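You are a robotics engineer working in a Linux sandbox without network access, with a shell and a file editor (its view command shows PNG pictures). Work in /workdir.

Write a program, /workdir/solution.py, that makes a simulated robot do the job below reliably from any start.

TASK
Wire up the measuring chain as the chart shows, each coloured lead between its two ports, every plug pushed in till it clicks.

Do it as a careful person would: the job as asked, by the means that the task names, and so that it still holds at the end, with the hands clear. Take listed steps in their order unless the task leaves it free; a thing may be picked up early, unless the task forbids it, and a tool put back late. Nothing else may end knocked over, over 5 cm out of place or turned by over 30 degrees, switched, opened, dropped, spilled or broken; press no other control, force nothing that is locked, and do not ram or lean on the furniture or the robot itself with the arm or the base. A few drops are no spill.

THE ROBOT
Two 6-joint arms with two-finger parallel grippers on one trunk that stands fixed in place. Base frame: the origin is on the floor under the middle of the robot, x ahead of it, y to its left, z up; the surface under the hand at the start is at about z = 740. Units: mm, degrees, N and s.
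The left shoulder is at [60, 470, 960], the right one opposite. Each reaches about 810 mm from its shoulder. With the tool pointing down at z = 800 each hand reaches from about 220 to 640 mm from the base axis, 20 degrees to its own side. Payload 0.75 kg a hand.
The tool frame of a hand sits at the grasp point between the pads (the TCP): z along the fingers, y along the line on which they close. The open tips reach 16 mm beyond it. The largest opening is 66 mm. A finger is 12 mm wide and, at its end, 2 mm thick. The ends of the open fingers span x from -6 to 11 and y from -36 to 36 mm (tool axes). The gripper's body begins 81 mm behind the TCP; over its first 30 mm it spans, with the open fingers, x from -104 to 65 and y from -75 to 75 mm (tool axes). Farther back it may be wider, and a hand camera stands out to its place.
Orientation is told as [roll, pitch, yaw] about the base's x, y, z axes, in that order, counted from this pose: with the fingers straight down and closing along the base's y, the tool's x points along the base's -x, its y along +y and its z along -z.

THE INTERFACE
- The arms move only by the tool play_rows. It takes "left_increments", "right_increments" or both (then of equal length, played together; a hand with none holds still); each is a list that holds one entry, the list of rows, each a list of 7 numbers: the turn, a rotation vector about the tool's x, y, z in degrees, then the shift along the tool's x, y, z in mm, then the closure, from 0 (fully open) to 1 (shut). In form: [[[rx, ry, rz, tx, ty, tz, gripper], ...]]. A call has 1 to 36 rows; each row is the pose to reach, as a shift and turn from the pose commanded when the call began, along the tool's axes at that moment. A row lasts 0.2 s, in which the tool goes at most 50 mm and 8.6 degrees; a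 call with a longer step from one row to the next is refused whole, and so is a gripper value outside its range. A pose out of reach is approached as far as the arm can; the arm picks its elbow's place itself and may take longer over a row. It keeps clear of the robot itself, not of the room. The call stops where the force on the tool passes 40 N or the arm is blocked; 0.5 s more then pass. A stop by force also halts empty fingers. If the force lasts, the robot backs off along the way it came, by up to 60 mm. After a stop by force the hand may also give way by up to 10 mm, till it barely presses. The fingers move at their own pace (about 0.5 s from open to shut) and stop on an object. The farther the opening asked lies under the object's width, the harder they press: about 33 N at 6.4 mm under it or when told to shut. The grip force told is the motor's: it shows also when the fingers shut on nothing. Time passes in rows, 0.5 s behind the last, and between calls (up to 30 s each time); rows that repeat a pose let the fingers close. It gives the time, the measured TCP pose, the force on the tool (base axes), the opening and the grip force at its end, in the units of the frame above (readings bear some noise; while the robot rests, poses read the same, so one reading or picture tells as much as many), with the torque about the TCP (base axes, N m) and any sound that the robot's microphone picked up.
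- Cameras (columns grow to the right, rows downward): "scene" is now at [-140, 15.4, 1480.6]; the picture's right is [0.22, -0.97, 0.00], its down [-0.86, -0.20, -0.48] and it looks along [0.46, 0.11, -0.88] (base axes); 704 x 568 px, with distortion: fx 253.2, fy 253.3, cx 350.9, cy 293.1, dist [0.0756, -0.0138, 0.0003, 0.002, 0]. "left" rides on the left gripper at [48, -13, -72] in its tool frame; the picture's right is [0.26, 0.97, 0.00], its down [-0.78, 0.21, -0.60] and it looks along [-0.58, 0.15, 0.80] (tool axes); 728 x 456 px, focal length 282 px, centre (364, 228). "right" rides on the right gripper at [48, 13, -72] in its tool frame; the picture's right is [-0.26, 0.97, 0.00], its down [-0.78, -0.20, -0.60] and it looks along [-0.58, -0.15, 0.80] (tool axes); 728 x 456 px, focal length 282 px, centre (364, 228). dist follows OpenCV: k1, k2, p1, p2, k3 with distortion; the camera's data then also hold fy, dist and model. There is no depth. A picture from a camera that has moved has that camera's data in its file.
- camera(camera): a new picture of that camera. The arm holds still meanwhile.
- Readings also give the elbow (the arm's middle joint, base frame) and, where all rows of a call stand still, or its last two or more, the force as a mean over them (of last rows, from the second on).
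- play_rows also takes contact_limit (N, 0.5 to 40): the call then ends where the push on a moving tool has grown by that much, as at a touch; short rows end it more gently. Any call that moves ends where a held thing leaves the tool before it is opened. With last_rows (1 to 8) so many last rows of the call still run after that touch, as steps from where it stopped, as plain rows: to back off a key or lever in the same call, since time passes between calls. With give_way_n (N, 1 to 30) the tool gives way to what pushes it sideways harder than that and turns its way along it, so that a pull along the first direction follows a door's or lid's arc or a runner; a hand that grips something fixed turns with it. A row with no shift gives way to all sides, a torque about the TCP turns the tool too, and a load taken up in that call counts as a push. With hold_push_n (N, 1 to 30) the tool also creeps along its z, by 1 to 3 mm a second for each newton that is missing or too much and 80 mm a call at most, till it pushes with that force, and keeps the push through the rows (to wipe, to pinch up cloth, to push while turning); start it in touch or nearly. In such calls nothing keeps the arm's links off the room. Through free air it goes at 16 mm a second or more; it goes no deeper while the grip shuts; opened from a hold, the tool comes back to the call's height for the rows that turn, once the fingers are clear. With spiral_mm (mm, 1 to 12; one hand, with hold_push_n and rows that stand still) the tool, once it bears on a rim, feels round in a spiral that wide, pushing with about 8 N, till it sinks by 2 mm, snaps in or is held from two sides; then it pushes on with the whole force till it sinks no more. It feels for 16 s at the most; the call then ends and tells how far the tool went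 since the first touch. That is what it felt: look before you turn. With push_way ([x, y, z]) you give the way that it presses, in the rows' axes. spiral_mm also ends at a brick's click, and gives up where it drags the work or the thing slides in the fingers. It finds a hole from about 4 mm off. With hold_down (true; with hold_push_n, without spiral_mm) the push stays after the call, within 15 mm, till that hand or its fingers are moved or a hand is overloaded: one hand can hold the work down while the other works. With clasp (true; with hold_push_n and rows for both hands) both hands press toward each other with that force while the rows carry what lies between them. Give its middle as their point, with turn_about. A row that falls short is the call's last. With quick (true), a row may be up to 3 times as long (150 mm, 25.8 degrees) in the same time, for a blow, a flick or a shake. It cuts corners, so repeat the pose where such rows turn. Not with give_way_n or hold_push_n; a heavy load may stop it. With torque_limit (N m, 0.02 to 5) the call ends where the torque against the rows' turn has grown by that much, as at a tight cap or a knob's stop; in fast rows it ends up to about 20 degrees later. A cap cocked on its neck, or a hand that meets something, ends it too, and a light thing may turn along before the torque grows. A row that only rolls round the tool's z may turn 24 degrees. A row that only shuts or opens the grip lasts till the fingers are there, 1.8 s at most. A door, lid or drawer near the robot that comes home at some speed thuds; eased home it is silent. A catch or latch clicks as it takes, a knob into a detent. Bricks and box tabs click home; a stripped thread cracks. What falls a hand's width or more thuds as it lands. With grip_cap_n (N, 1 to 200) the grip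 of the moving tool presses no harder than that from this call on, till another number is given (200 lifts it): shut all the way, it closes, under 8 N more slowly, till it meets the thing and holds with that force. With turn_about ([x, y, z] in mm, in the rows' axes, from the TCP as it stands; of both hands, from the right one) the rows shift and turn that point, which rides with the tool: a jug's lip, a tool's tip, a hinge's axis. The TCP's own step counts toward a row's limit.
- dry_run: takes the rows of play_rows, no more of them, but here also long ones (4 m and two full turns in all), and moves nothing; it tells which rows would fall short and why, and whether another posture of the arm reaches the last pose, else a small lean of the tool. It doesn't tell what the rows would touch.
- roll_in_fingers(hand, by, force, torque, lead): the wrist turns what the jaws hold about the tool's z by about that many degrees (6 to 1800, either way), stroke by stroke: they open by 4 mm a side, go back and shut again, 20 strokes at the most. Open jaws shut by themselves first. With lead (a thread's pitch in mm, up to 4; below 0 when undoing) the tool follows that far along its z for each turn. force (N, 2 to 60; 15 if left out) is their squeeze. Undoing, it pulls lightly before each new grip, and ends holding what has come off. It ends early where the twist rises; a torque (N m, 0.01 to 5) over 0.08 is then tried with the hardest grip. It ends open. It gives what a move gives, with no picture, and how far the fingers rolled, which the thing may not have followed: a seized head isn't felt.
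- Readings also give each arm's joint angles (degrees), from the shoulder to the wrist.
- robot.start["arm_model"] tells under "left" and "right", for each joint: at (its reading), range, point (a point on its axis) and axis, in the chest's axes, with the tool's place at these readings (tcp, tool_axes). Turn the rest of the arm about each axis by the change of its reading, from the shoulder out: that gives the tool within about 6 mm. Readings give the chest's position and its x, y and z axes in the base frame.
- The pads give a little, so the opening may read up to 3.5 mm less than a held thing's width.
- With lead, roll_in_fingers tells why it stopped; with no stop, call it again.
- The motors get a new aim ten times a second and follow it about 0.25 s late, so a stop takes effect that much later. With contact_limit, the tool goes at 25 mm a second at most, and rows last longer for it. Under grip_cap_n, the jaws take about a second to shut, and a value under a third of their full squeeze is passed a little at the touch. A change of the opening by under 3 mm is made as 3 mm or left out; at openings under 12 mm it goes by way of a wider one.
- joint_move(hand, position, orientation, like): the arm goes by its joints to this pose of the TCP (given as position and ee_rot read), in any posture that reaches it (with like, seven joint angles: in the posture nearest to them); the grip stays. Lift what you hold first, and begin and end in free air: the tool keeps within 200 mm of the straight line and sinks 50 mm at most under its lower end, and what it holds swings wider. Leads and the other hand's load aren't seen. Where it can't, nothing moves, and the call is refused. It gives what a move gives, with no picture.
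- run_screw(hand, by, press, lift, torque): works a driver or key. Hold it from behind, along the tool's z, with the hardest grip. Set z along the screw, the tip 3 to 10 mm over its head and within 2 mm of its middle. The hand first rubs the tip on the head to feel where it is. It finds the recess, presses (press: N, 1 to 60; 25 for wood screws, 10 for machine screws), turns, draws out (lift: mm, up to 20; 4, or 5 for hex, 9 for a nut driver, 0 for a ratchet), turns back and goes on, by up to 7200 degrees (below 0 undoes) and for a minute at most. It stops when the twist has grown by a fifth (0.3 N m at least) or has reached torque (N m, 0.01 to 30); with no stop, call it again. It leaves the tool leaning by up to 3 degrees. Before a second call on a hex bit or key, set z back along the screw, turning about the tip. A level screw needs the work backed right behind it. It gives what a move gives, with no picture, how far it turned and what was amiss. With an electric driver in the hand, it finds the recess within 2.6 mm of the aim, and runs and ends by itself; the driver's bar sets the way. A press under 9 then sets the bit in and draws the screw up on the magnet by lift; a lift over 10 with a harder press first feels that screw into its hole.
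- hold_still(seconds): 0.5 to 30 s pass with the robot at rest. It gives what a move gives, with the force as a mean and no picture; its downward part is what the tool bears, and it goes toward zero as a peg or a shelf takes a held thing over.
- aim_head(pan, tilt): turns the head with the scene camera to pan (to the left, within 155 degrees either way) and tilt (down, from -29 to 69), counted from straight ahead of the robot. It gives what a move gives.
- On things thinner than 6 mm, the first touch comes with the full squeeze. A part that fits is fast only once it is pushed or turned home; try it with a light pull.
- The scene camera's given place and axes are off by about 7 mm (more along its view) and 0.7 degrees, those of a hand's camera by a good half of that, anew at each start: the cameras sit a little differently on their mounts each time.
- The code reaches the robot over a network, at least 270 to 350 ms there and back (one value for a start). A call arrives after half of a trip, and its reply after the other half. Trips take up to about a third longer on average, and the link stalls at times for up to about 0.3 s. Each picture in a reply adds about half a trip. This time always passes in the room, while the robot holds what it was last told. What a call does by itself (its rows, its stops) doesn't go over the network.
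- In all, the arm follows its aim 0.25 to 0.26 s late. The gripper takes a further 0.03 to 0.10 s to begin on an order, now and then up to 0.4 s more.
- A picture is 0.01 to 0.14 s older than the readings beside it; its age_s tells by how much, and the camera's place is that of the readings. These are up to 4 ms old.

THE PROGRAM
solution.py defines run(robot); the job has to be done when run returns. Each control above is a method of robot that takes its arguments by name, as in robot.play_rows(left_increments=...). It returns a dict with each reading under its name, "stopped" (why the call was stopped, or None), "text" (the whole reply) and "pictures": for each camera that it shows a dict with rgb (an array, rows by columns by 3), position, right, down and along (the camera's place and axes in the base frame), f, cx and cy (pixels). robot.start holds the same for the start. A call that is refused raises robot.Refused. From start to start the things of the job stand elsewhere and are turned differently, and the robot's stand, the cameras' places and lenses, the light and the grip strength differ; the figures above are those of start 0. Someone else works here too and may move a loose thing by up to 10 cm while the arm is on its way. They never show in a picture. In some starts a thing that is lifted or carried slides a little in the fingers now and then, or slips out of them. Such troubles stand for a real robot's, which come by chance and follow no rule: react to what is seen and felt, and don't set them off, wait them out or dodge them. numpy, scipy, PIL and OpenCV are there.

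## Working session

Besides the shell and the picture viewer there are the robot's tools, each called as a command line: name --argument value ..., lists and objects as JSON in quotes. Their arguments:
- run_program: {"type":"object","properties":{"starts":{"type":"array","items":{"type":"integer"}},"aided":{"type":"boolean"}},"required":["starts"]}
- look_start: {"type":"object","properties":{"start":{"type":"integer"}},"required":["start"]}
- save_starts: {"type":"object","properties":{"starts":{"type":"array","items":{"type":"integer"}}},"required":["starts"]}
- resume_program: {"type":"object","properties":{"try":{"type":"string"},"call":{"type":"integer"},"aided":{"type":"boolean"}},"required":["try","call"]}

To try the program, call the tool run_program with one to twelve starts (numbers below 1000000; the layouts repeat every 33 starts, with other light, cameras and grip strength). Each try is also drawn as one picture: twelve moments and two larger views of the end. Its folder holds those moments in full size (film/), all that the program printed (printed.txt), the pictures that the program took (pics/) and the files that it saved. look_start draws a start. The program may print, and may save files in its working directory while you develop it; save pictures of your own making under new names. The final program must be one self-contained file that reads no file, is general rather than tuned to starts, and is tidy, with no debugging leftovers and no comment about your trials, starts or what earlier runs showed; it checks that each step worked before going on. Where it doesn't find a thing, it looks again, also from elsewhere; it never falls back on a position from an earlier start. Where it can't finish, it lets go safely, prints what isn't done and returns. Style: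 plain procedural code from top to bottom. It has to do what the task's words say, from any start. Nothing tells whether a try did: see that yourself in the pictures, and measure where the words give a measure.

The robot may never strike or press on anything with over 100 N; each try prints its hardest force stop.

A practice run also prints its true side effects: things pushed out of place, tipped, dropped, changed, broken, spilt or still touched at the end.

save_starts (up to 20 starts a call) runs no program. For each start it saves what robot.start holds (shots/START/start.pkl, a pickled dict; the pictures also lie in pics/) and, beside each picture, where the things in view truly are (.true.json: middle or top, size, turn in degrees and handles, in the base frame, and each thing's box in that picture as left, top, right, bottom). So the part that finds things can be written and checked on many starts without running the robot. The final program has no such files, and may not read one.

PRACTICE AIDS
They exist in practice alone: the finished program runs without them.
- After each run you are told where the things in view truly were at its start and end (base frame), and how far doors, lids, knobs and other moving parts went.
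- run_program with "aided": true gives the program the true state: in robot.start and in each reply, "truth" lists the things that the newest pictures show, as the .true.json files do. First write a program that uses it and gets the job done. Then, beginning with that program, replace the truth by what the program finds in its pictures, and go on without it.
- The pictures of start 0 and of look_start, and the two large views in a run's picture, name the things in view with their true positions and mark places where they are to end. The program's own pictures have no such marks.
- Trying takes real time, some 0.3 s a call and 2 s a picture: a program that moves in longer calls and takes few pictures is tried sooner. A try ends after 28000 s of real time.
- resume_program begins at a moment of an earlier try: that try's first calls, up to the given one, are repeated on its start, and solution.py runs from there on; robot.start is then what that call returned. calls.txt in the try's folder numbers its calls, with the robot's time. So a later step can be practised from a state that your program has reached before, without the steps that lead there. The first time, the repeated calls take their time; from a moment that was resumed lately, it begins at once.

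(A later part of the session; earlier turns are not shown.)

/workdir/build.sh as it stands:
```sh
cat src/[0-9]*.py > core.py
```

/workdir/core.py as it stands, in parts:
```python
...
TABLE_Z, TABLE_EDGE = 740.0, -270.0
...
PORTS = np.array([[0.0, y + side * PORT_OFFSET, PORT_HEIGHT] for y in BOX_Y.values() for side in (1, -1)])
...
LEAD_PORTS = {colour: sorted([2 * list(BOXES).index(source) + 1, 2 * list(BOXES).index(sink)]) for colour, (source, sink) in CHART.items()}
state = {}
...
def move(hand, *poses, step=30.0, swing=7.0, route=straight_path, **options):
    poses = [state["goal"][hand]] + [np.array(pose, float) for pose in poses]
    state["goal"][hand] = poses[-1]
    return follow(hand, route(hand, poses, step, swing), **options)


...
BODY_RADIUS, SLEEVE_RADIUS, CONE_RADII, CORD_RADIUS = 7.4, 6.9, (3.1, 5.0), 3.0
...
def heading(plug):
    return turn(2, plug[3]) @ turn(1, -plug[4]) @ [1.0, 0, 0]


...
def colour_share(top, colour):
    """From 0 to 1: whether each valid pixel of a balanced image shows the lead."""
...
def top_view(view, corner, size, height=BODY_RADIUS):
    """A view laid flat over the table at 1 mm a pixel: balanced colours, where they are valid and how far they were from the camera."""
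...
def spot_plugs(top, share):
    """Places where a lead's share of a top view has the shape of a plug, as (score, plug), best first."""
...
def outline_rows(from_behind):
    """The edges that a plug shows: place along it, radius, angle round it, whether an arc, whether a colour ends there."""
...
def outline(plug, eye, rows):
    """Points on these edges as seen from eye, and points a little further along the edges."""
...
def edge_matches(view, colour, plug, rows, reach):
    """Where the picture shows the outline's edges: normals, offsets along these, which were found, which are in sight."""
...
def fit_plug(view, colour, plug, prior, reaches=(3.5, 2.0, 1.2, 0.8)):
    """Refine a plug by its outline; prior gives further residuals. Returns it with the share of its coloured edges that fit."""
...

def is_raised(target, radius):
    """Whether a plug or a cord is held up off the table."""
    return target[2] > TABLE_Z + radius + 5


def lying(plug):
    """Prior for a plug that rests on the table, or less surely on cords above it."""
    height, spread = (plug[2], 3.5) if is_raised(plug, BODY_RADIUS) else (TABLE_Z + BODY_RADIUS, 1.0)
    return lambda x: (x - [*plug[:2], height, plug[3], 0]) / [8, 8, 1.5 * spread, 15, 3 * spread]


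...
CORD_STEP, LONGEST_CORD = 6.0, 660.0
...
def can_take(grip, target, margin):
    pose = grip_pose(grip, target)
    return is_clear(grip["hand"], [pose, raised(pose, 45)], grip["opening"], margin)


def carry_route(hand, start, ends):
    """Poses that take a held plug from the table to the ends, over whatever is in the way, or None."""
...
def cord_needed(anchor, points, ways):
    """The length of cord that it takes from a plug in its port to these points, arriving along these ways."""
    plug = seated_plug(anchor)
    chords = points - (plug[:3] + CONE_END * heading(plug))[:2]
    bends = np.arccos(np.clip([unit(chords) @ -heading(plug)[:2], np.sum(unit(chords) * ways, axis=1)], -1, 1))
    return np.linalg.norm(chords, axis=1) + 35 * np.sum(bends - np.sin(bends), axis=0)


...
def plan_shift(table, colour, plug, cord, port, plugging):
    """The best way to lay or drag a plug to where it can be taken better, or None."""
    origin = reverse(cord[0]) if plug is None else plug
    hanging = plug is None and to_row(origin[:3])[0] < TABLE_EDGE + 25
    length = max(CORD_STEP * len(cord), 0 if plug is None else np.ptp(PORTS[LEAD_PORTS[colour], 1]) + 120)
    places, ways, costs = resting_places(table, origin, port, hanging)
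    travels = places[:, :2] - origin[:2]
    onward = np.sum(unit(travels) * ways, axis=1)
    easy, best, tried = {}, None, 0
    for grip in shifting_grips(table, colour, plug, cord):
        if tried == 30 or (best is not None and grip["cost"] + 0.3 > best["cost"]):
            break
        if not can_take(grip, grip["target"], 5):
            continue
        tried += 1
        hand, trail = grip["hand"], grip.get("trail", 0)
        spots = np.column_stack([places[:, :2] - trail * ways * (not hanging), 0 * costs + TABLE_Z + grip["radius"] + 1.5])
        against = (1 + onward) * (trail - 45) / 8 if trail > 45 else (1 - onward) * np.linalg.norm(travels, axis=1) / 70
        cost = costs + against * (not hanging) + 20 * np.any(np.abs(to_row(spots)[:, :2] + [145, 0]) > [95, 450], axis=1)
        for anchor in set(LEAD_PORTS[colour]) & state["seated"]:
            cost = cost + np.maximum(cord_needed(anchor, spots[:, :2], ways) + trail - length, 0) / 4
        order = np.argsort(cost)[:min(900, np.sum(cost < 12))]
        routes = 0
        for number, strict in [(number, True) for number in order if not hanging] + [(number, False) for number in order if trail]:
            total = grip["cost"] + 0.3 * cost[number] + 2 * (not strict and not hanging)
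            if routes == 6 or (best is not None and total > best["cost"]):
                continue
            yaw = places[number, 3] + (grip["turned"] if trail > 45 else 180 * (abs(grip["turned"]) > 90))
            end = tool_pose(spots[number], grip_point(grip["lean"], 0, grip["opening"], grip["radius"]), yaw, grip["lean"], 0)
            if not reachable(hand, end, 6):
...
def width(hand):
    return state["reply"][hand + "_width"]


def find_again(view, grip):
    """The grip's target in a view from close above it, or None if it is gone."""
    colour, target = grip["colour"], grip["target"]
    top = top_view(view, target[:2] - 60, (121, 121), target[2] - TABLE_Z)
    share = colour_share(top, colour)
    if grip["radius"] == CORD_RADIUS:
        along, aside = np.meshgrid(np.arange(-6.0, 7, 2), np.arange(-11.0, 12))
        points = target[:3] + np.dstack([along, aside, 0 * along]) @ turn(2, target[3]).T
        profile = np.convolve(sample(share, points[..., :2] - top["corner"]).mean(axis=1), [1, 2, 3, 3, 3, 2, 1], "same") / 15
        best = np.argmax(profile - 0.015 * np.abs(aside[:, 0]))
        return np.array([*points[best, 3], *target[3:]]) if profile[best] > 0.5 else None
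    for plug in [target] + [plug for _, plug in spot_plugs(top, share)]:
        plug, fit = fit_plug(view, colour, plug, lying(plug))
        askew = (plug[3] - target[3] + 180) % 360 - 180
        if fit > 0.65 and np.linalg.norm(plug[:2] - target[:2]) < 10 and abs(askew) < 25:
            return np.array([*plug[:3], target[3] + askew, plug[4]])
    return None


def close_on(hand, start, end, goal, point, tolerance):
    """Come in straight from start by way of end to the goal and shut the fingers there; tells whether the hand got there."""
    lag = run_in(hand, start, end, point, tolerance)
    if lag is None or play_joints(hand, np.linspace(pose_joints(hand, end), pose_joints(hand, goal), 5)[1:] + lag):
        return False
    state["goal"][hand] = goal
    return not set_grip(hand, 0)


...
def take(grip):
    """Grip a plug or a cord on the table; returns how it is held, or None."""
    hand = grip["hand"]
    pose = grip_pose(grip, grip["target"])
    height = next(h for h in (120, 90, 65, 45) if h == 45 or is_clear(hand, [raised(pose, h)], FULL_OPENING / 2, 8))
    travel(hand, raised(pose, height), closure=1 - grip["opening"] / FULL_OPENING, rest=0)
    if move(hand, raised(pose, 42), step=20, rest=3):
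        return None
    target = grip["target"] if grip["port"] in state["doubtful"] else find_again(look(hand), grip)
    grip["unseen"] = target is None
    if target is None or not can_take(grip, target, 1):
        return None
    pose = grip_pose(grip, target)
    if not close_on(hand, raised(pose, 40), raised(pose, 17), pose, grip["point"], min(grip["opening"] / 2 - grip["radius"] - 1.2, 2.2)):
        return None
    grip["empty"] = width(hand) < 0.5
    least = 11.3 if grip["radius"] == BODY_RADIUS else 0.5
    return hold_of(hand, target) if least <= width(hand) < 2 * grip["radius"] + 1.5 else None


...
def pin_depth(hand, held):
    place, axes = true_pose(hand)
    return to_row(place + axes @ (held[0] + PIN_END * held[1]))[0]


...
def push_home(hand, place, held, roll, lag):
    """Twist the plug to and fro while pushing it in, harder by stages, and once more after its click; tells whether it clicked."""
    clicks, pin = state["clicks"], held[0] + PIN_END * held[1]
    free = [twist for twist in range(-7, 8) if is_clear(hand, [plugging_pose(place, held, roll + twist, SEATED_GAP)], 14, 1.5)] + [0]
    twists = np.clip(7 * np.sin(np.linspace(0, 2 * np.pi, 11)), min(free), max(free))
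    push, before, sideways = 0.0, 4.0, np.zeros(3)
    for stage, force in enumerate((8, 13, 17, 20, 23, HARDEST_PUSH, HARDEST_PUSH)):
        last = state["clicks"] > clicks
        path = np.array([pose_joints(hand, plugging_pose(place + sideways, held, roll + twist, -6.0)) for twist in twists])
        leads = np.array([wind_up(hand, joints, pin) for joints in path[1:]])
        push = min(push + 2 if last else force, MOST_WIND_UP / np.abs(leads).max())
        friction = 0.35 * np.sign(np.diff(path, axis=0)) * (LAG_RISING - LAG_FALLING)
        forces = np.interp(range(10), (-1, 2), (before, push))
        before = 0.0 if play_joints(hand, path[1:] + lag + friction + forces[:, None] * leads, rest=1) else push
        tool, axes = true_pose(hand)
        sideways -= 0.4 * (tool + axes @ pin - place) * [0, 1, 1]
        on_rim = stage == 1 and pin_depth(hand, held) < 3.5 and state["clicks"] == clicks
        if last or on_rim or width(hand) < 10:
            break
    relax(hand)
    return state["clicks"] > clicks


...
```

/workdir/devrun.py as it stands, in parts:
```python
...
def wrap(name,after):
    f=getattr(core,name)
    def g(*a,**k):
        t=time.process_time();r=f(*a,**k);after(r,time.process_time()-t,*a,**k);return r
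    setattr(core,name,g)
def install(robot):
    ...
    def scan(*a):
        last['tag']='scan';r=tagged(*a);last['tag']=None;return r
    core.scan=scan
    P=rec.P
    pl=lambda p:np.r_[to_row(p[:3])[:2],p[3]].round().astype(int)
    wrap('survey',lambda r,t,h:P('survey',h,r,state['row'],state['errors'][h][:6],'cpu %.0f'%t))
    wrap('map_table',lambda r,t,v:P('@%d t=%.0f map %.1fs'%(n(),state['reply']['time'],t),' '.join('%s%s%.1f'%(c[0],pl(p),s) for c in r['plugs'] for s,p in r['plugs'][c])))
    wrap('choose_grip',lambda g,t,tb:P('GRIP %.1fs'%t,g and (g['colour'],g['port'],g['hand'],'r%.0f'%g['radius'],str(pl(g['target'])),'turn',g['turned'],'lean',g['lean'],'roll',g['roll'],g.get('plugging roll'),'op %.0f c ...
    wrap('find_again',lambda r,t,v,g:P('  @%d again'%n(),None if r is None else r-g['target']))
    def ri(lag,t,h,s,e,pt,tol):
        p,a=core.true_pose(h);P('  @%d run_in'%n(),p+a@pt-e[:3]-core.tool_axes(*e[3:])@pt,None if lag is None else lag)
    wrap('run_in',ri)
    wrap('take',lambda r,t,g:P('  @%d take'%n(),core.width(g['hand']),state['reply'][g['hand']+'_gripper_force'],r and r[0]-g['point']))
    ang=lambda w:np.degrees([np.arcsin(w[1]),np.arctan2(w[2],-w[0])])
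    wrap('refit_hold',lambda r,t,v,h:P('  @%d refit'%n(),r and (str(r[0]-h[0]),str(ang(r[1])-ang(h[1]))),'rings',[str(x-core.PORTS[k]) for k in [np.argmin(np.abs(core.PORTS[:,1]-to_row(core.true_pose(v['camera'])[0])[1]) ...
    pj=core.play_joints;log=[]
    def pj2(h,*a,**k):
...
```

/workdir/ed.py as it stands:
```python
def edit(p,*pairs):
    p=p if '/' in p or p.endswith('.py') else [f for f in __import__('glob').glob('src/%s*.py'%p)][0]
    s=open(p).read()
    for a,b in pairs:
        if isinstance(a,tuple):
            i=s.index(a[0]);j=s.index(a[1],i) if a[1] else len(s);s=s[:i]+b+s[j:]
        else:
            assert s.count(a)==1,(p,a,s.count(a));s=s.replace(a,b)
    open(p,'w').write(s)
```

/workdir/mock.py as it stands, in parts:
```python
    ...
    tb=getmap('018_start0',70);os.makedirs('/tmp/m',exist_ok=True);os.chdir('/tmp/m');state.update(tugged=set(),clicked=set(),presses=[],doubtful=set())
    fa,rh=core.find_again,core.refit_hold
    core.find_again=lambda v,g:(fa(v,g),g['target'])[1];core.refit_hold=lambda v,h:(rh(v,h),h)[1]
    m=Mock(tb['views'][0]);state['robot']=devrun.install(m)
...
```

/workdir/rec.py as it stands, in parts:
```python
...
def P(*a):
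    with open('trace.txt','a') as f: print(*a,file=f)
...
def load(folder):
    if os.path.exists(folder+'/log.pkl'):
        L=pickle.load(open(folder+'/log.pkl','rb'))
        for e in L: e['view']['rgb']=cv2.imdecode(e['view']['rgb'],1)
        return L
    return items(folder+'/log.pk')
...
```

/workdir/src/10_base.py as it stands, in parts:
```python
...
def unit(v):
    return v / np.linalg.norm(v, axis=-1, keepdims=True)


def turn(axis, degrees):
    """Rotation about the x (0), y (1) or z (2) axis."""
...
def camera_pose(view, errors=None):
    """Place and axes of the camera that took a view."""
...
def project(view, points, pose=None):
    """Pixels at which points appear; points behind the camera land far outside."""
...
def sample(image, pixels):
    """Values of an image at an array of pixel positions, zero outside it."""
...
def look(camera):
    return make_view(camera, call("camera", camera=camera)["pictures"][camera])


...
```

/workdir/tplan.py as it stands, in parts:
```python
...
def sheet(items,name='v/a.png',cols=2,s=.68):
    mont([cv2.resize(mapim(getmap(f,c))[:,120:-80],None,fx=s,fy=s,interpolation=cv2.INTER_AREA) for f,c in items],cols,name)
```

View /workdir/v/a.png

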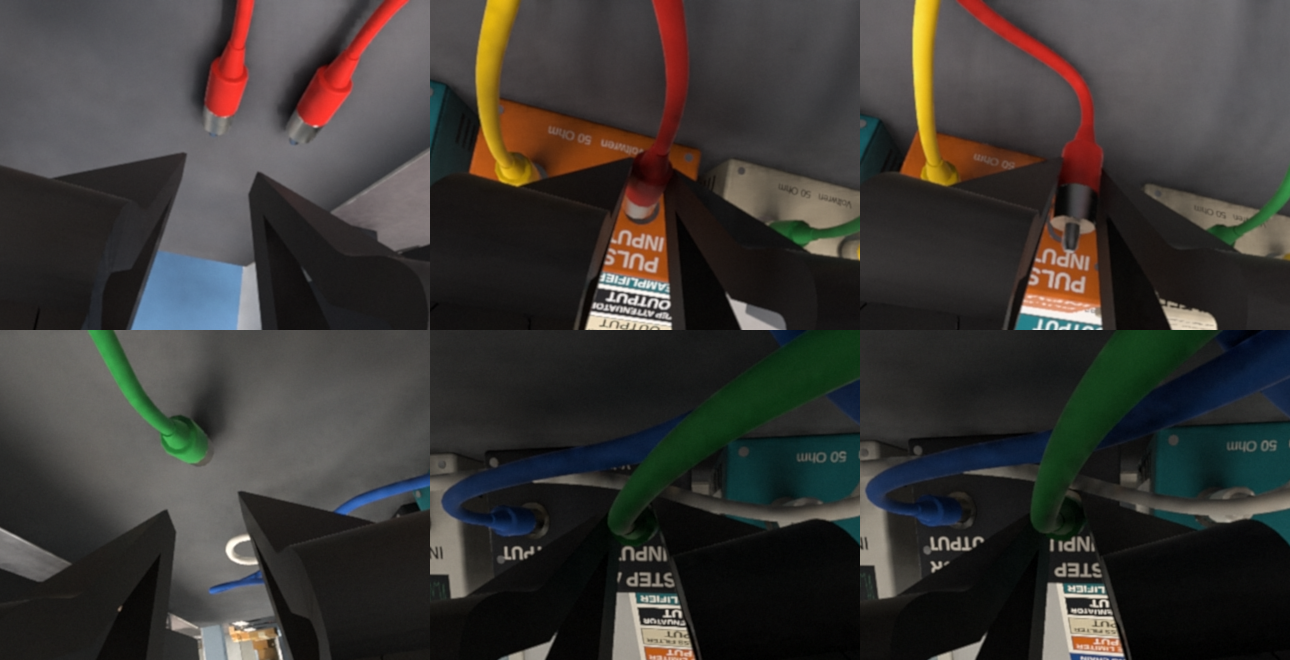

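```bash
cd /workdir && python3 - <<'E'
from ed import edit
edit('40',('def is_raised','''def closeness(view, colour, plug):
    """From 0 to 1: how exactly a plug's outline lies on the edges in a view."""
    pose = camera_pose(view)
    rows = outline_rows(unit(plug[:3] - pose[0]) @ heading(plug) > 0.5)
    normals, offsets, found, in_sight = edge_matches(view, colour, plug, rows, 0.8)
    misses = np.sum(project(view, outline(plug, pose[0], rows)[0], pose) * normals, axis=1) - offsets
    return np.sum(found * np.maximum(1 - (misses / 1.5) ** 2, 0)) / max(in_sight.sum(), 15)


def is_raised'''))
edit('60',(('def find_again','def close_on'),'''def find_cord_again(view, colour, target):
    """A place on a cord in a view from close above it, or None if it is gone."""
    top = top_view(view, target[:2] - 60, (121, 121), target[2] - TABLE_Z)
    along, aside = np.meshgrid(np.arange(-6.0, 7, 2), np.arange(-11.0, 12))
    points = target[:3] + np.dstack([along, aside, 0 * along]) @ turn(2, target[3]).T
    profile = sample(colour_share(top, colour), points[..., :2] - top["corner"]).mean(axis=1)
    profile = np.convolve(profile, [1, 2, 3, 3, 3, 2, 1], "same") / 15
    best = np.argmax(profile - 0.015 * np.abs(aside[:, 0]))
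    return np.array([*points[best, 3], *target[3:]]) if profile[best] > 0.5 else None


def find_plug_again(view, colour, target):
    """A plug in a view from close above it, or None if it is gone."""
    guesses, found = [target], []
    for height in [BODY_RADIUS] + [target[2] - TABLE_Z] * int(is_raised(target, BODY_RADIUS)):
        top = top_view(view, target[:2] - 60, (121, 121), height)
        guesses += [plug for _, plug in spot_plugs(top, colour_share(top, colour)) if np.linalg.norm(plug[:2] - target[:2]) < 20]
    for guess in guesses:
        plug, fit = fit_plug(view, colour, guess, lying(guess))
        askew = (plug[3] - target[3] + 180) % 360 - 180
        if fit > 0.65 and np.linalg.norm(plug[:2] - target[:2]) < 10 and abs(askew) < 25:
            found.append(np.array([*plug[:3], target[3] + askew, plug[4]]))
    return max(found, key=lambda plug: closeness(view, colour, plug) - abs(plug[4]) / 250, default=None)


'''),
('''    target = grip["target"] if grip["port"] in state["doubtful"] else find_again(look(hand), grip)
    grip["unseen"] = target is None
    if target is None or not can_take(grip, target, 1):
        return None
''','''    target = grip["target"]
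    if grip["port"] not in state["doubtful"]:
        target = (find_plug_again if grip["radius"] == BODY_RADIUS else find_cord_again)(look(hand), grip["colour"], target)
    grip["unseen"] = target is None
    if target is None:
        return None
    if "end" not in grip and abs(target[4]) > 14 and can_take(dict(grip, lean=grip["lean"] + target[4]), target, 1):
        grip["lean"] += target[4]
    if not can_take(grip, target, 1):
        return None
'''),
('''        on_rim = stage == 1 and pin_depth(hand, held) < 3.5 and state["clicks"] == clicks
        if last or on_rim or width(hand) < 10:
''','''        on_rim = stage == 1 and pin_depth(hand, held) < 3.5 and state["clicks"] == clicks
        if last or on_rim or pin_depth(hand, held) > 17 or width(hand) < 10:
'''))
edit('50',('''    length = max(CORD_STEP * len(cord), 0 if plug is None else np.ptp(PORTS[LEAD_PORTS[colour], 1]) + 120)
''','''    length = CORD_STEP * len(cord) if plug is None else max(CORD_STEP * len(cord) - 45, np.ptp(PORTS[LEAD_PORTS[colour], 1]) + 120)
'''),
('''            cost = cost + np.maximum(cord_needed(anchor, spots[:, :2], ways) + trail - length, 0) / 4
''','''            cost = cost + np.interp(cord_needed(anchor, spots[:, :2], ways) + trail - length, (-110, 0, 40), (0, 2.5, 20))
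'''))
edit('devrun.py',("    wrap('find_again',lambda r,t,v,g:P('  @%d again'%n(),None if r is None else r-g['target']))","    for k in('find_plug_again','find_cord_again'): wrap(k,lambda r,t,v,c,g:P('  @%d again'%n(),None if r is None else r-g))"))
edit('mock.py',("fa,rh=core.find_again,core.refit_hold","fa,fc,rh=core.find_plug_again,core.find_cord_again,core.refit_hold"),("core.find_again=lambda v,g:(fa(v,g),g['target'])[1]","core.find_plug_again=lambda v,c,g:(fa(v,c,g),g+[0,0,0,0,-20])[1];core.find_cord_again=lambda v,c,g:(fc(v,c,g),g)[1]"))
E
sh build.sh; cat > thyp2.py <<'E'
from tplan import *
import pickle
H=pickle.load(open('/tmp/hov.pkl','rb'));E=[]
for k,h in enumerate(H):
    state.clear();state.update(h['state']);r=find_plug_again(h['view'],h['colour'],h['target']);p=h['truth']['tilt']-90
    if h['truth']['centre'][2]>765 or h['truth']['centre'][2]<740: continue
    if r is None or abs(r[4]-p)>8: print(h['name'],h['colour'],'true',p,r is not None and (r[2:]-[740,0,0]))
    else: E.append(r[4]-p)
print(len(E),np.mean(E),np.std(E))
E
python3 thyp2.py; python3 tplan.py 028_start12:426 028_start13:438 028_start15:344 028_start20:121 | cut -c1-200; python3 - <<'E'
from tplan import *
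I=[]
for s in (8,9,11,12,13,14,15,16,17,18,20,21):
    f='028_start%d'%s;L=rec.load('runs/'+f);I.append((f,[e['call'] for e in L if e['tag']=='scan'][-1]))
sheet(I,cols=2,s=.6)
E
```

```text
027_start6:626 yellow true 0 False
172 1.457271031503088 2.0221675734826716
028_start12:426 ('red', 1, 'left', 'r3', '[-96 184 350]', 'turn', 0, 'lean', 0, 'roll', 0, None, 'op 17 cost 5.5', (72.9, '[-160  250   41]')) 0.8
028_start13:438 ('white', 7, 'right', 'r3', '[-72 -41 402]', 'turn', 0, 'lean', 20, 'roll', 0, None, 'op 17 cost 5.1', (36.9, '[-160 -350 -100]')) 0.8
028_start15:344 ('blue', 9, 'right', 'r3', '[-102   29  455]', 'turn', 0, 'lean', 20, 'roll', 0, None, 'op 15 cost 5.2', (54.9, '[-140 -200  100]')) 2.2
028_start20:121 ('yellow', 5, 'right', 'r3', '[-167   49  647]', 'turn', 0, 'lean', 0, 'roll', 0, None, 'op 17 cost 5.8', (54.9, '[-200   50  -59]')) 0.9
```

View /workdir/v/a.png

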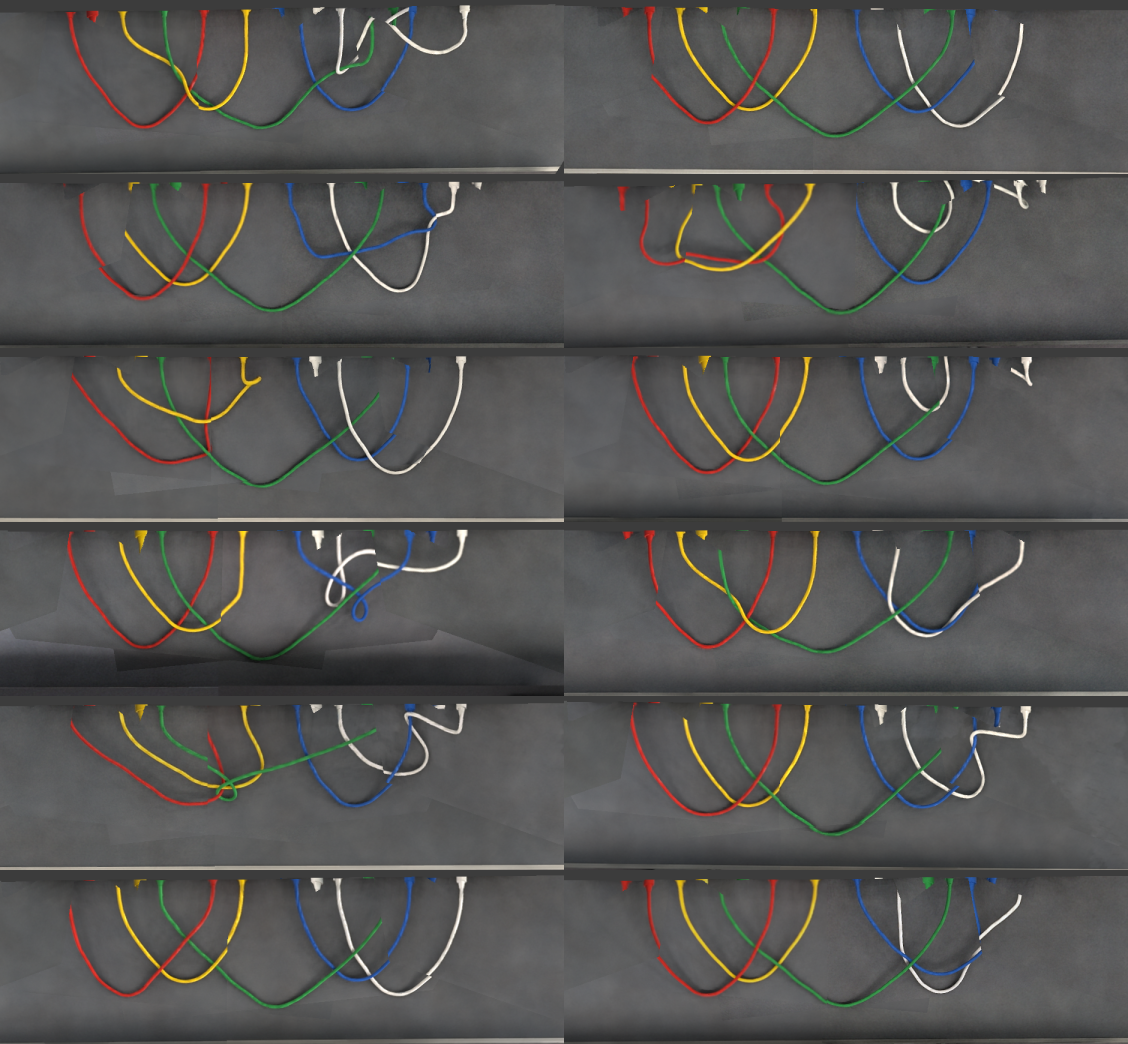

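```bash
cd /workdir && python3 - <<'E'
from ed import edit
edit('60',('''    route = carry_route(hand, state["goal"][hand], ends)
    return route is not None and not move(hand, *route, step=22, rest=3) and width(hand) >= 0.5
''','''    route = carry_route(hand, state["goal"][hand], ends)
    if route is None:
        return False
    if move(hand, *route, step=22, rest=3):
        state["tugged"] |= state["seated"]
        return False
    return width(hand) >= 0.5
'''),
('''    if held is not None and (outcome == "failed" or grip["radius"] == CORD_RADIUS):
''','''    if held is not None and grip["radius"] == CORD_RADIUS:
'''))
E
sh build.sh; cat > lint.py <<'E'
import ast,re,sys,collections
s=open(sys.argv[1]).read();t=ast.parse(s)
used=collections.Counter(n.id for n in ast.walk(t) if isinstance(n,ast.Name) and isinstance(n.ctx,ast.Load))
for n in t.body:
    names=[n.name] if isinstance(n,ast.FunctionDef) else [x.id for x in ast.walk(n) if isinstance(x,ast.Name) and isinstance(x.ctx,ast.Store)] if isinstance(n,ast.Assign) else [a.asname or a.name for a in n.names] if isinstance(n,(ast.Import,ast.ImportFrom)) else []
    for k in names:
        if not used[k]: print('unused',k)
    if isinstance(n,ast.FunctionDef):
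        L={x.id for x in ast.walk(n) if isinstance(x,ast.Name) and isinstance(x.ctx,ast.Load)}
        for k in {x.id for x in ast.walk(n) if isinstance(x,ast.Name) and isinstance(x.ctx,ast.Store)}|{a.arg for a in n.args.args}:
            if k not in L and k!='_': print('unused in',n.name,k)
import builtins
D={n.name for n in ast.walk(t) if isinstance(n,ast.FunctionDef)}|{x.id for x in ast.walk(t) if isinstance(x,ast.Name) and isinstance(x.ctx,ast.Store)}|{x.arg for x in ast.walk(t) if isinstance(x,ast.arg)}|{a.asname or a.name for n in ast.walk(t) if isinstance(n,(ast.Import,ast.ImportFrom)) for a in n.names}|set(dir(builtins))|{'refusal'}
print('undefined',set(used)-D)
print('state keys',{k:s.count('state["%s"]'%k) for k in set(re.findall(r'state\["([^"]+)"\]',s))})
L=s.split('\n');print(len(L),'lines; over 120/140/150:',[sum(len(l)>w for l in L) for w in (120,140,150)],max(map(len,L)))
print('blank runs',[i for i in range(len(L)-3) if not any(L[i:i+3])])
E
python3 lint.py core.py; python3 mock.py 2>&1 | tail -3 | cut -c1-150; python3 -c "import black" ; python3 -c "import autopep8"; python3 -c "import yapf"
```

```text
unused OTHER
unused UP
unused BOX_DEPTH
unused run
undefined set()
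state keys {'sightings': 4, 'failures': 4, 'presses': 6, 'goal': 13, 'grey': 2, 'doubtful': 10, 'mount': 2, 'robot': 2, 'clicks': 5, 'meant': 4, 'reply': 5, 'tugged': 4, 'aim': 7, 'seated': 12, 'rough row': 2, 'errors': 6, 'row': 13, 'closure': 3, 'clicked': 5}
1616 lines; over 120/140/150: [95, 21, 8] 158
blank runs []
Not done: the blue lead is not clicked into the step attenuator's output.
Not done: the white lead is not clicked into the preamplifier's output.
Not done: the white lead is not clicked into the test receiver's input.Traceback (most recent call last):
  File "<string>", line 1, in <module>
    import black
ModuleNotFoundError: No module named 'black'
Traceback (most recent call last):
  File "<string>", line 1, in <module>
    import autopep8
ModuleNotFoundError: No module named 'autopep8'
Traceback (most recent call last):
  File "<string>", line 1, in <module>
    import yapf
ModuleNotFoundError: No module named 'yapf'
```

```bash
cd /workdir && ls && ls src && cat build.sh && python3 lint.py core.py; wc -l src/*
```

```text
__pycache__
build.sh
core.py
design.py
dev.py
devrun.py
devsol.py
e1.py
e2.py
e3.py
ed.py
exp1.py
fitarm.py
fitarm2.py
fitarm3.py
geo.py
geo2.py
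geo3.py
kin.py
lint.py
mkhover.py
mock.py
mont.py
pics
rec.py
runs
sfm.py
shots
solution.py
src
src_020
src_027
start0
t1.py
t10.py
t11.py
t12.py
t2.py
t3.py
t4.py
t5.py
t6.py
t7.py
t8.py
t9.py
t_cal.py
tcord.py
tgap.py
thold.py
thover.py
thyp.py
thyp2.py
tplan.py
tport.py
tpush.py
tr.py
tr.sh
traise.py
tseat.py
tshift.py
v
viz.py
10_base.py
15_room.py
20_motion.py
30_row.py
35_survey.py
40_plugs.py
45_table.py
50_plan.py
60_handle.py
70_run.py
cat src/[0-9]*.py > core.py
unused OTHER
unused UP
unused BOX_DEPTH
unused run
undefined set()
state keys {'seated': 12, 'presses': 6, 'aim': 7, 'clicks': 5, 'tugged': 4, 'errors': 6, 'goal': 13, 'clicked': 5, 'mount': 2, 'reply': 5, 'meant': 4, 'robot': 2, 'row': 13, 'sightings': 4, 'doubtful': 10, 'rough row': 2, 'closure': 3, 'grey': 2, 'failures': 4}
1616 lines; over 120/140/150: [95, 21, 8] 158
blank runs []
  210 src/10_base.py
   52 src/15_room.py
  154 src/20_motion.py
  124 src/30_row.py
   48 src/35_survey.py
  264 src/40_plugs.py
  143 src/45_table.py
  322 src/50_plan.py
  221 src/60_handle.py
   77 src/70_run.py
 1615 total
```

```bash
cd /workdir && cat src/10_base.py; cat ed.py; cat mock.py | head -80
```

```text
"""Wire up the measuring chain: five coaxial leads, ten plugs, two arms."""
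from contextlib import suppress
from itertools import combinations, permutations

import cv2
import numpy as np
from scipy.optimize import least_squares
from scipy.spatial.transform import Rotation

HANDS = ("left", "right")
SIDE = {"left": 1.0, "right": -1.0}
OTHER = {"left": "right", "right": "left"}
UP = np.array([0.0, 0.0, 1.0])

# The arm: link lengths, and how far each joint trails its aim through friction (degrees).
UPPER_ARM, FOREARM, HAND_LENGTH = 305.94, 300.0, 200.0
FULL_OPENING = 66.0

# Corners of a finger in tool axes, tip first; y counts from the pad's face.
FINGER = np.array([[x, y, z] for z, xs, ys in ((16, (-1.7, 8.5), (0, 2.2)), (-39.5, (-24, 18.5), (2, 18)), (-53.5, (-31, 25), (3, 24)),
                                               (-78, (-31, 21), (4, 24))) for x in xs for y in ys], float)

# The instruments from left to right with their heights. The row's frame has its origin on the
# table in the middle of the front faces: x into the boxes, y to the left, z up.
TABLE_Z, TABLE_EDGE = 740.0, -270.0
BOXES = {"mains network": 122, "high pass filter": 80, "pulse limiter": 80,
         "preamplifier": 85, "step attenuator": 82, "test receiver": 132}
BOX_PITCH, BOX_WIDTH, BOX_DEPTH = 140.0, 120.0, 160.0
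BOX_Y = {name: (2.5 - i) * BOX_PITCH for i, name in enumerate(BOXES)}
PORT_OFFSET, PORT_HEIGHT = 31.0, 42.0
PORTS = np.array([[0.0, y + side * PORT_OFFSET, PORT_HEIGHT] for y in BOX_Y.values() for side in (1, -1)])

# The chart: each lead runs from one instrument's OUTPUT (its right port) to another's INPUT (its left port).
CHART = {"red": ("mains network", "pulse limiter"), "yellow": ("pulse limiter", "high pass filter"),
         "green": ("high pass filter", "step attenuator"), "blue": ("step attenuator", "preamplifier"),
         "white": ("preamplifier", "test receiver")}
LEAD_PORTS = {colour: sorted([2 * list(BOXES).index(source) + 1, 2 * list(BOXES).index(sink)]) for colour, (source, sink) in CHART.items()}

state = {}


# ---------------------------------------------------------------- geometry

def unit(v):
    return v / np.linalg.norm(v, axis=-1, keepdims=True)


def turn(axis, degrees):
    """Rotation about the x (0), y (1) or z (2) axis."""
    c, s = np.cos(np.radians(degrees)), np.sin(np.radians(degrees))
    j, k = (axis + 1) % 3, (axis + 2) % 3
    matrix = np.eye(3)
    matrix[j, j], matrix[k, k], matrix[k, j], matrix[j, k] = c, c, s, -s
    return matrix


def tool_axes(yaw, lean, roll=0.0):
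    """Axes of a tool that faces along yaw, its fingers leaning forward, rolled about that heading."""
    return turn(2, yaw) @ turn(0, roll) @ turn(1, -lean) @ np.diag([-1.0, 1.0, -1.0])


def from_rotvec(degrees):
    return cv2.Rodrigues(np.radians(np.asarray(degrees, float)))[0]


def to_rotvec(matrix):
    return Rotation.from_matrix(matrix).as_rotvec(degrees=True)


def shoulder(hand):
    return np.array([60.0, 470.0 * SIDE[hand], 960.0])


def forward(hand, q):
    """Place and axes of the tool at the joint angles q."""
    upper = turn(2, q[0]) @ turn(1, q[1])
    fore = upper @ turn(1, q[2])
    axes = fore @ turn(2, q[3]) @ turn(1, q[4]) @ turn(2, q[5])
    return shoulder(hand) + UPPER_ARM * upper[:, 2] + FOREARM * fore[:, 2] + HAND_LENGTH * axes[:, 2], axes


def inverse(hand, place, axes):
    """Joint angles, elbow up, that give this place and axes."""
    w = place - HAND_LENGTH * axes[:, 2] - shoulder(hand)
    bend = np.arccos(np.clip((w @ w - UPPER_ARM ** 2 - FOREARM ** 2) / (2 * UPPER_ARM * FOREARM), -1, 1))
    lift = np.arctan2(np.hypot(w[0], w[1]), w[2]) - np.arctan2(FOREARM * np.sin(bend), UPPER_ARM + FOREARM * np.cos(bend))
    arm = np.degrees([np.arctan2(w[1], w[0]), lift, bend])
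    m = (turn(2, arm[0]) @ turn(1, arm[1] + arm[2])).T @ axes
    wrist = np.degrees([np.arctan2(m[1, 2], m[0, 2]), np.arccos(np.clip(m[2, 2], -1, 1)), np.arctan2(m[2, 1], -m[2, 0])])
    return np.concatenate([arm, wrist])


def from_row(points, row=None):
    x, y, yaw = state["row"] if row is None else row
    return np.asarray(points, float) @ turn(2, yaw).T + [x, y, TABLE_Z]


def to_row(points):
    x, y, yaw = state["row"]
    return (np.asarray(points, float) - [x, y, TABLE_Z]) @ turn(2, yaw)


# ---------------------------------------------------------------- readings and pictures

def read_pose(hand):
    """Place and axes of the tool as the motors tell them."""
    roll, pitch, yaw = state["reply"][hand + "_ee_rot"]
    return np.array(state["reply"][hand + "_position"], float), turn(2, yaw) @ turn(1, pitch) @ turn(0, roll) @ tool_axes(0, 0)


def corrected(hand, joints, errors=None):
    """True place and axes of the tool at these motor angles.

    errors: six joint offsets, the camera's shift and turn on its mount, the shoulder's shift."""
    errors = state["errors"][hand] if errors is None else errors
    place, axes = forward(hand, joints + errors[:6])
    return place + errors[12:], axes


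def motor_angles(hand, place, axes):
    errors = state["errors"][hand]
    return inverse(hand, place - errors[12:], axes) - errors[:6]


def read_joints(hand):
    return inverse(hand, *read_pose(hand))


def true_pose(hand):
    return corrected(hand, read_joints(hand))


def picture_axes(picture):
    u, _, vt = np.linalg.svd(np.array([picture["right"], picture["down"], picture["along"]], float).T)
    return u @ vt


def camera_on_tool(hand, errors=None):
    errors = state["errors"][hand] if errors is None else errors
    place, axes = state["mount"][hand]
    return place + errors[6:9], from_rotvec(errors[9:12]) @ axes


def camera_pose(view, errors=None):
    """Place and axes of the camera that took a view."""
    if view["camera"] == "scene":
        return view["place"], view["axes"]
    place, axes = corrected(view["camera"], view["joints"], errors)
    offset, tilt = camera_on_tool(view["camera"], errors)
    return place + axes @ offset, axes @ tilt


def project(view, points, pose=None):
    """Pixels at which points appear; points behind the camera land far outside."""
    place, axes = camera_pose(view) if pose is None else pose
    local = (points - place) @ axes
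    flat = local[..., :2] / np.maximum(local[..., 2:], 1e-3)
    if view["dist"] is not None:
        r2 = np.minimum(np.sum(flat ** 2, axis=-1, keepdims=True), 4.0)
        flat = flat * (1 + view["dist"][0] * r2 + view["dist"][1] * r2 ** 2)
    return np.clip(flat * view["f"] + view["centre"], -3e4, 3e4)


def sample(image, pixels):
    """Values of an image at an array of pixel positions, zero outside it."""
    grid = np.asarray(pixels, np.float32)
    shape = grid.shape[:-1]
    grid = grid.reshape(-1, shape[-1], 2)
    parts = [cv2.remap(image, grid[i:i + 30000], None, cv2.INTER_LINEAR) for i in range(0, len(grid), 30000)]
    return np.concatenate(parts).reshape(shape + image.shape[2:])


def make_view(camera, picture):
    view = {"camera": camera, "rgb": np.asarray(picture["rgb"], np.uint8), "f": picture["f"], "dist": picture.get("dist"),
            "centre": np.array([picture["cx"], picture["cy"]]) - 0.5}
    if camera == "scene":
        view.update(place=np.array(picture["position"], float), axes=picture_axes(picture))
    else:
        view.update(joints=read_joints(camera), opening=state["reply"][camera + "_width"])
    return view


def call(control, **arguments):
    """Use one of the robot's controls, keep its readings and count the clicks that it heard."""
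    reply = getattr(state["robot"], control)(**arguments)
    if "left_position" in reply:
        state["reply"] = reply
    state["clicks"] += any(word in str(reply.get("heard")) for word in ("snap", "click"))
    return reply


def look(camera):
    return make_view(camera, call("camera", camera=camera)["pictures"][camera])


def begin(robot):
    state.clear()
    state.update(robot=robot, reply=robot.start, errors={}, mount={}, aim={}, goal={}, closure={}, grey={}, sightings=[],
                 clicks=0, seated=set(), doubtful=set(), clicked=set(), tugged=set(), presses=[], failures=[], meant={})
    for hand in HANDS:
        place, axes = read_pose(hand)
        picture = robot.start["pictures"].get(hand) or call("camera", camera=hand)["pictures"][hand]
        state["mount"][hand] = (axes.T @ (np.array(picture["position"]) - place), axes.T @ picture_axes(picture))
        state["errors"][hand] = np.zeros(15)
        state["aim"][hand] = (place, axes)
        state["goal"][hand] = np.zeros(6)
        state["goal"][hand] = present_pose(hand)
        state["closure"][hand] = 0.0


def edit(p,*pairs):
    p=p if '/' in p or p.endswith('.py') else [f for f in __import__('glob').glob('src/%s*.py'%p)][0]
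    s=open(p).read()
    for a,b in pairs:
        if isinstance(a,tuple):
            i=s.index(a[0]);j=s.index(a[1],i) if a[1] else len(s);s=s[:i]+b+s[j:]
        else:
            assert s.count(a)==1,(p,a,s.count(a));s=s.replace(a,b)
    open(p,'w').write(s)
import core,devrun,os,sys
from tplan import *
class Mock:
    class Refused(Exception):pass
    def __init__(s,pic,p_click=1.):
        s.pose={h:state['aim'][h] for h in HANDS};s.w={h:66. for h in HANDS};s.t=0;s.pic=pic;s.held=13.5;s.p=p_click;s.start=s.reply()
    def reply(s,**k):
        r=dict(time=s.t,text='',stopped=None,pictures={},**k)
        for h in HANDS:
            p,a=s.pose[h];r[h+'_position']=p.tolist();r[h+'_ee_rot']=Rotation.from_matrix(a@tool_axes(0,0)).as_euler('xyz',degrees=True).tolist();r[h+'_width']=s.w[h];r[h+'_gripper_force']=0;r[h+'_force']=[0,0,0]
        return r
    def play_rows(s,**k):
        h=[h for h in HANDS if h+'_increments' in k][0];R=np.array(k[h+'_increments'][0]);assert len(R)<=36
        last=np.zeros(7)
        for r in R:
            assert np.linalg.norm(r[3:6]-last[3:6])<50 and np.linalg.norm(to_rotvec(from_rotvec(last[:3]).T@from_rotvec(r[:3])))<8.6 and 0<=r[6]<=1;last=r
        p,a=s.pose[h];s.pose[h]=(p+a@r[3:6],a@from_rotvec(r[:3]));s.t+=.2*len(R)+.8;s.w[h]=max(66*(1-r[6]),s.held)
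        return s.reply(**({'heard':'snap'} if to_row(s.pose[h][0])[0]>-10 and np.random.rand()<s.p else {}))
    def camera(s,camera):
        r=s.reply();r['pictures']={camera:dict(rgb=s.pic['rgb'],f=282,cx=364,cy=228)};return r
if __name__=='__main__':
    tb=getmap('018_start0',70);os.makedirs('/tmp/m',exist_ok=True);os.chdir('/tmp/m');state.update(tugged=set(),clicked=set(),presses=[],doubtful=set())
    fa,fc,rh=core.find_plug_again,core.find_cord_again,core.refit_hold
    core.find_plug_again=lambda v,c,g:(fa(v,c,g),g+[0,0,0,0,-20])[1];core.find_cord_again=lambda v,c,g:(fc(v,c,g),g)[1];core.refit_hold=lambda v,h:(rh(v,h),h)[1]
    m=Mock(tb['views'][0]);state['robot']=devrun.install(m)
    c='blue';plug=tb['plugs'][c][0][1];w=plugging_ways(9);cord=cord_of(tb,c,plug)
    for g,m.held,m.p in ((choose_grip(tb),13.5,1),(plan_plugging(tb,c,plug,9,w),13.5,0),(plan_shift(tb,c,plug,cord,9,w),13.5,0),(plan_shift(tb,c,None,cord,9,w),5,0),(plan_shift(tb,c,None,cord,9,w),0,0)):
        print(show(g));core.act(g);core.scan();print(m.t)
    lay_down('right',ideal_hold(g['point'],20))
    m.held,m.p=13.5,.3
    for p in range(1,11):
        state['doubtful']={p};state['seated']=set(range(1,11))-{p};g=plan_pressing(p);print(p,g and (g['hand'],g['lean'],g['roll']));core.settle_doubts()
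    core.begin=lambda r:0;core.find_instruments=lambda:1;core.survey=lambda h:1;m.held=0;core.MOST_ROUNDS=3;core.run(m)
```

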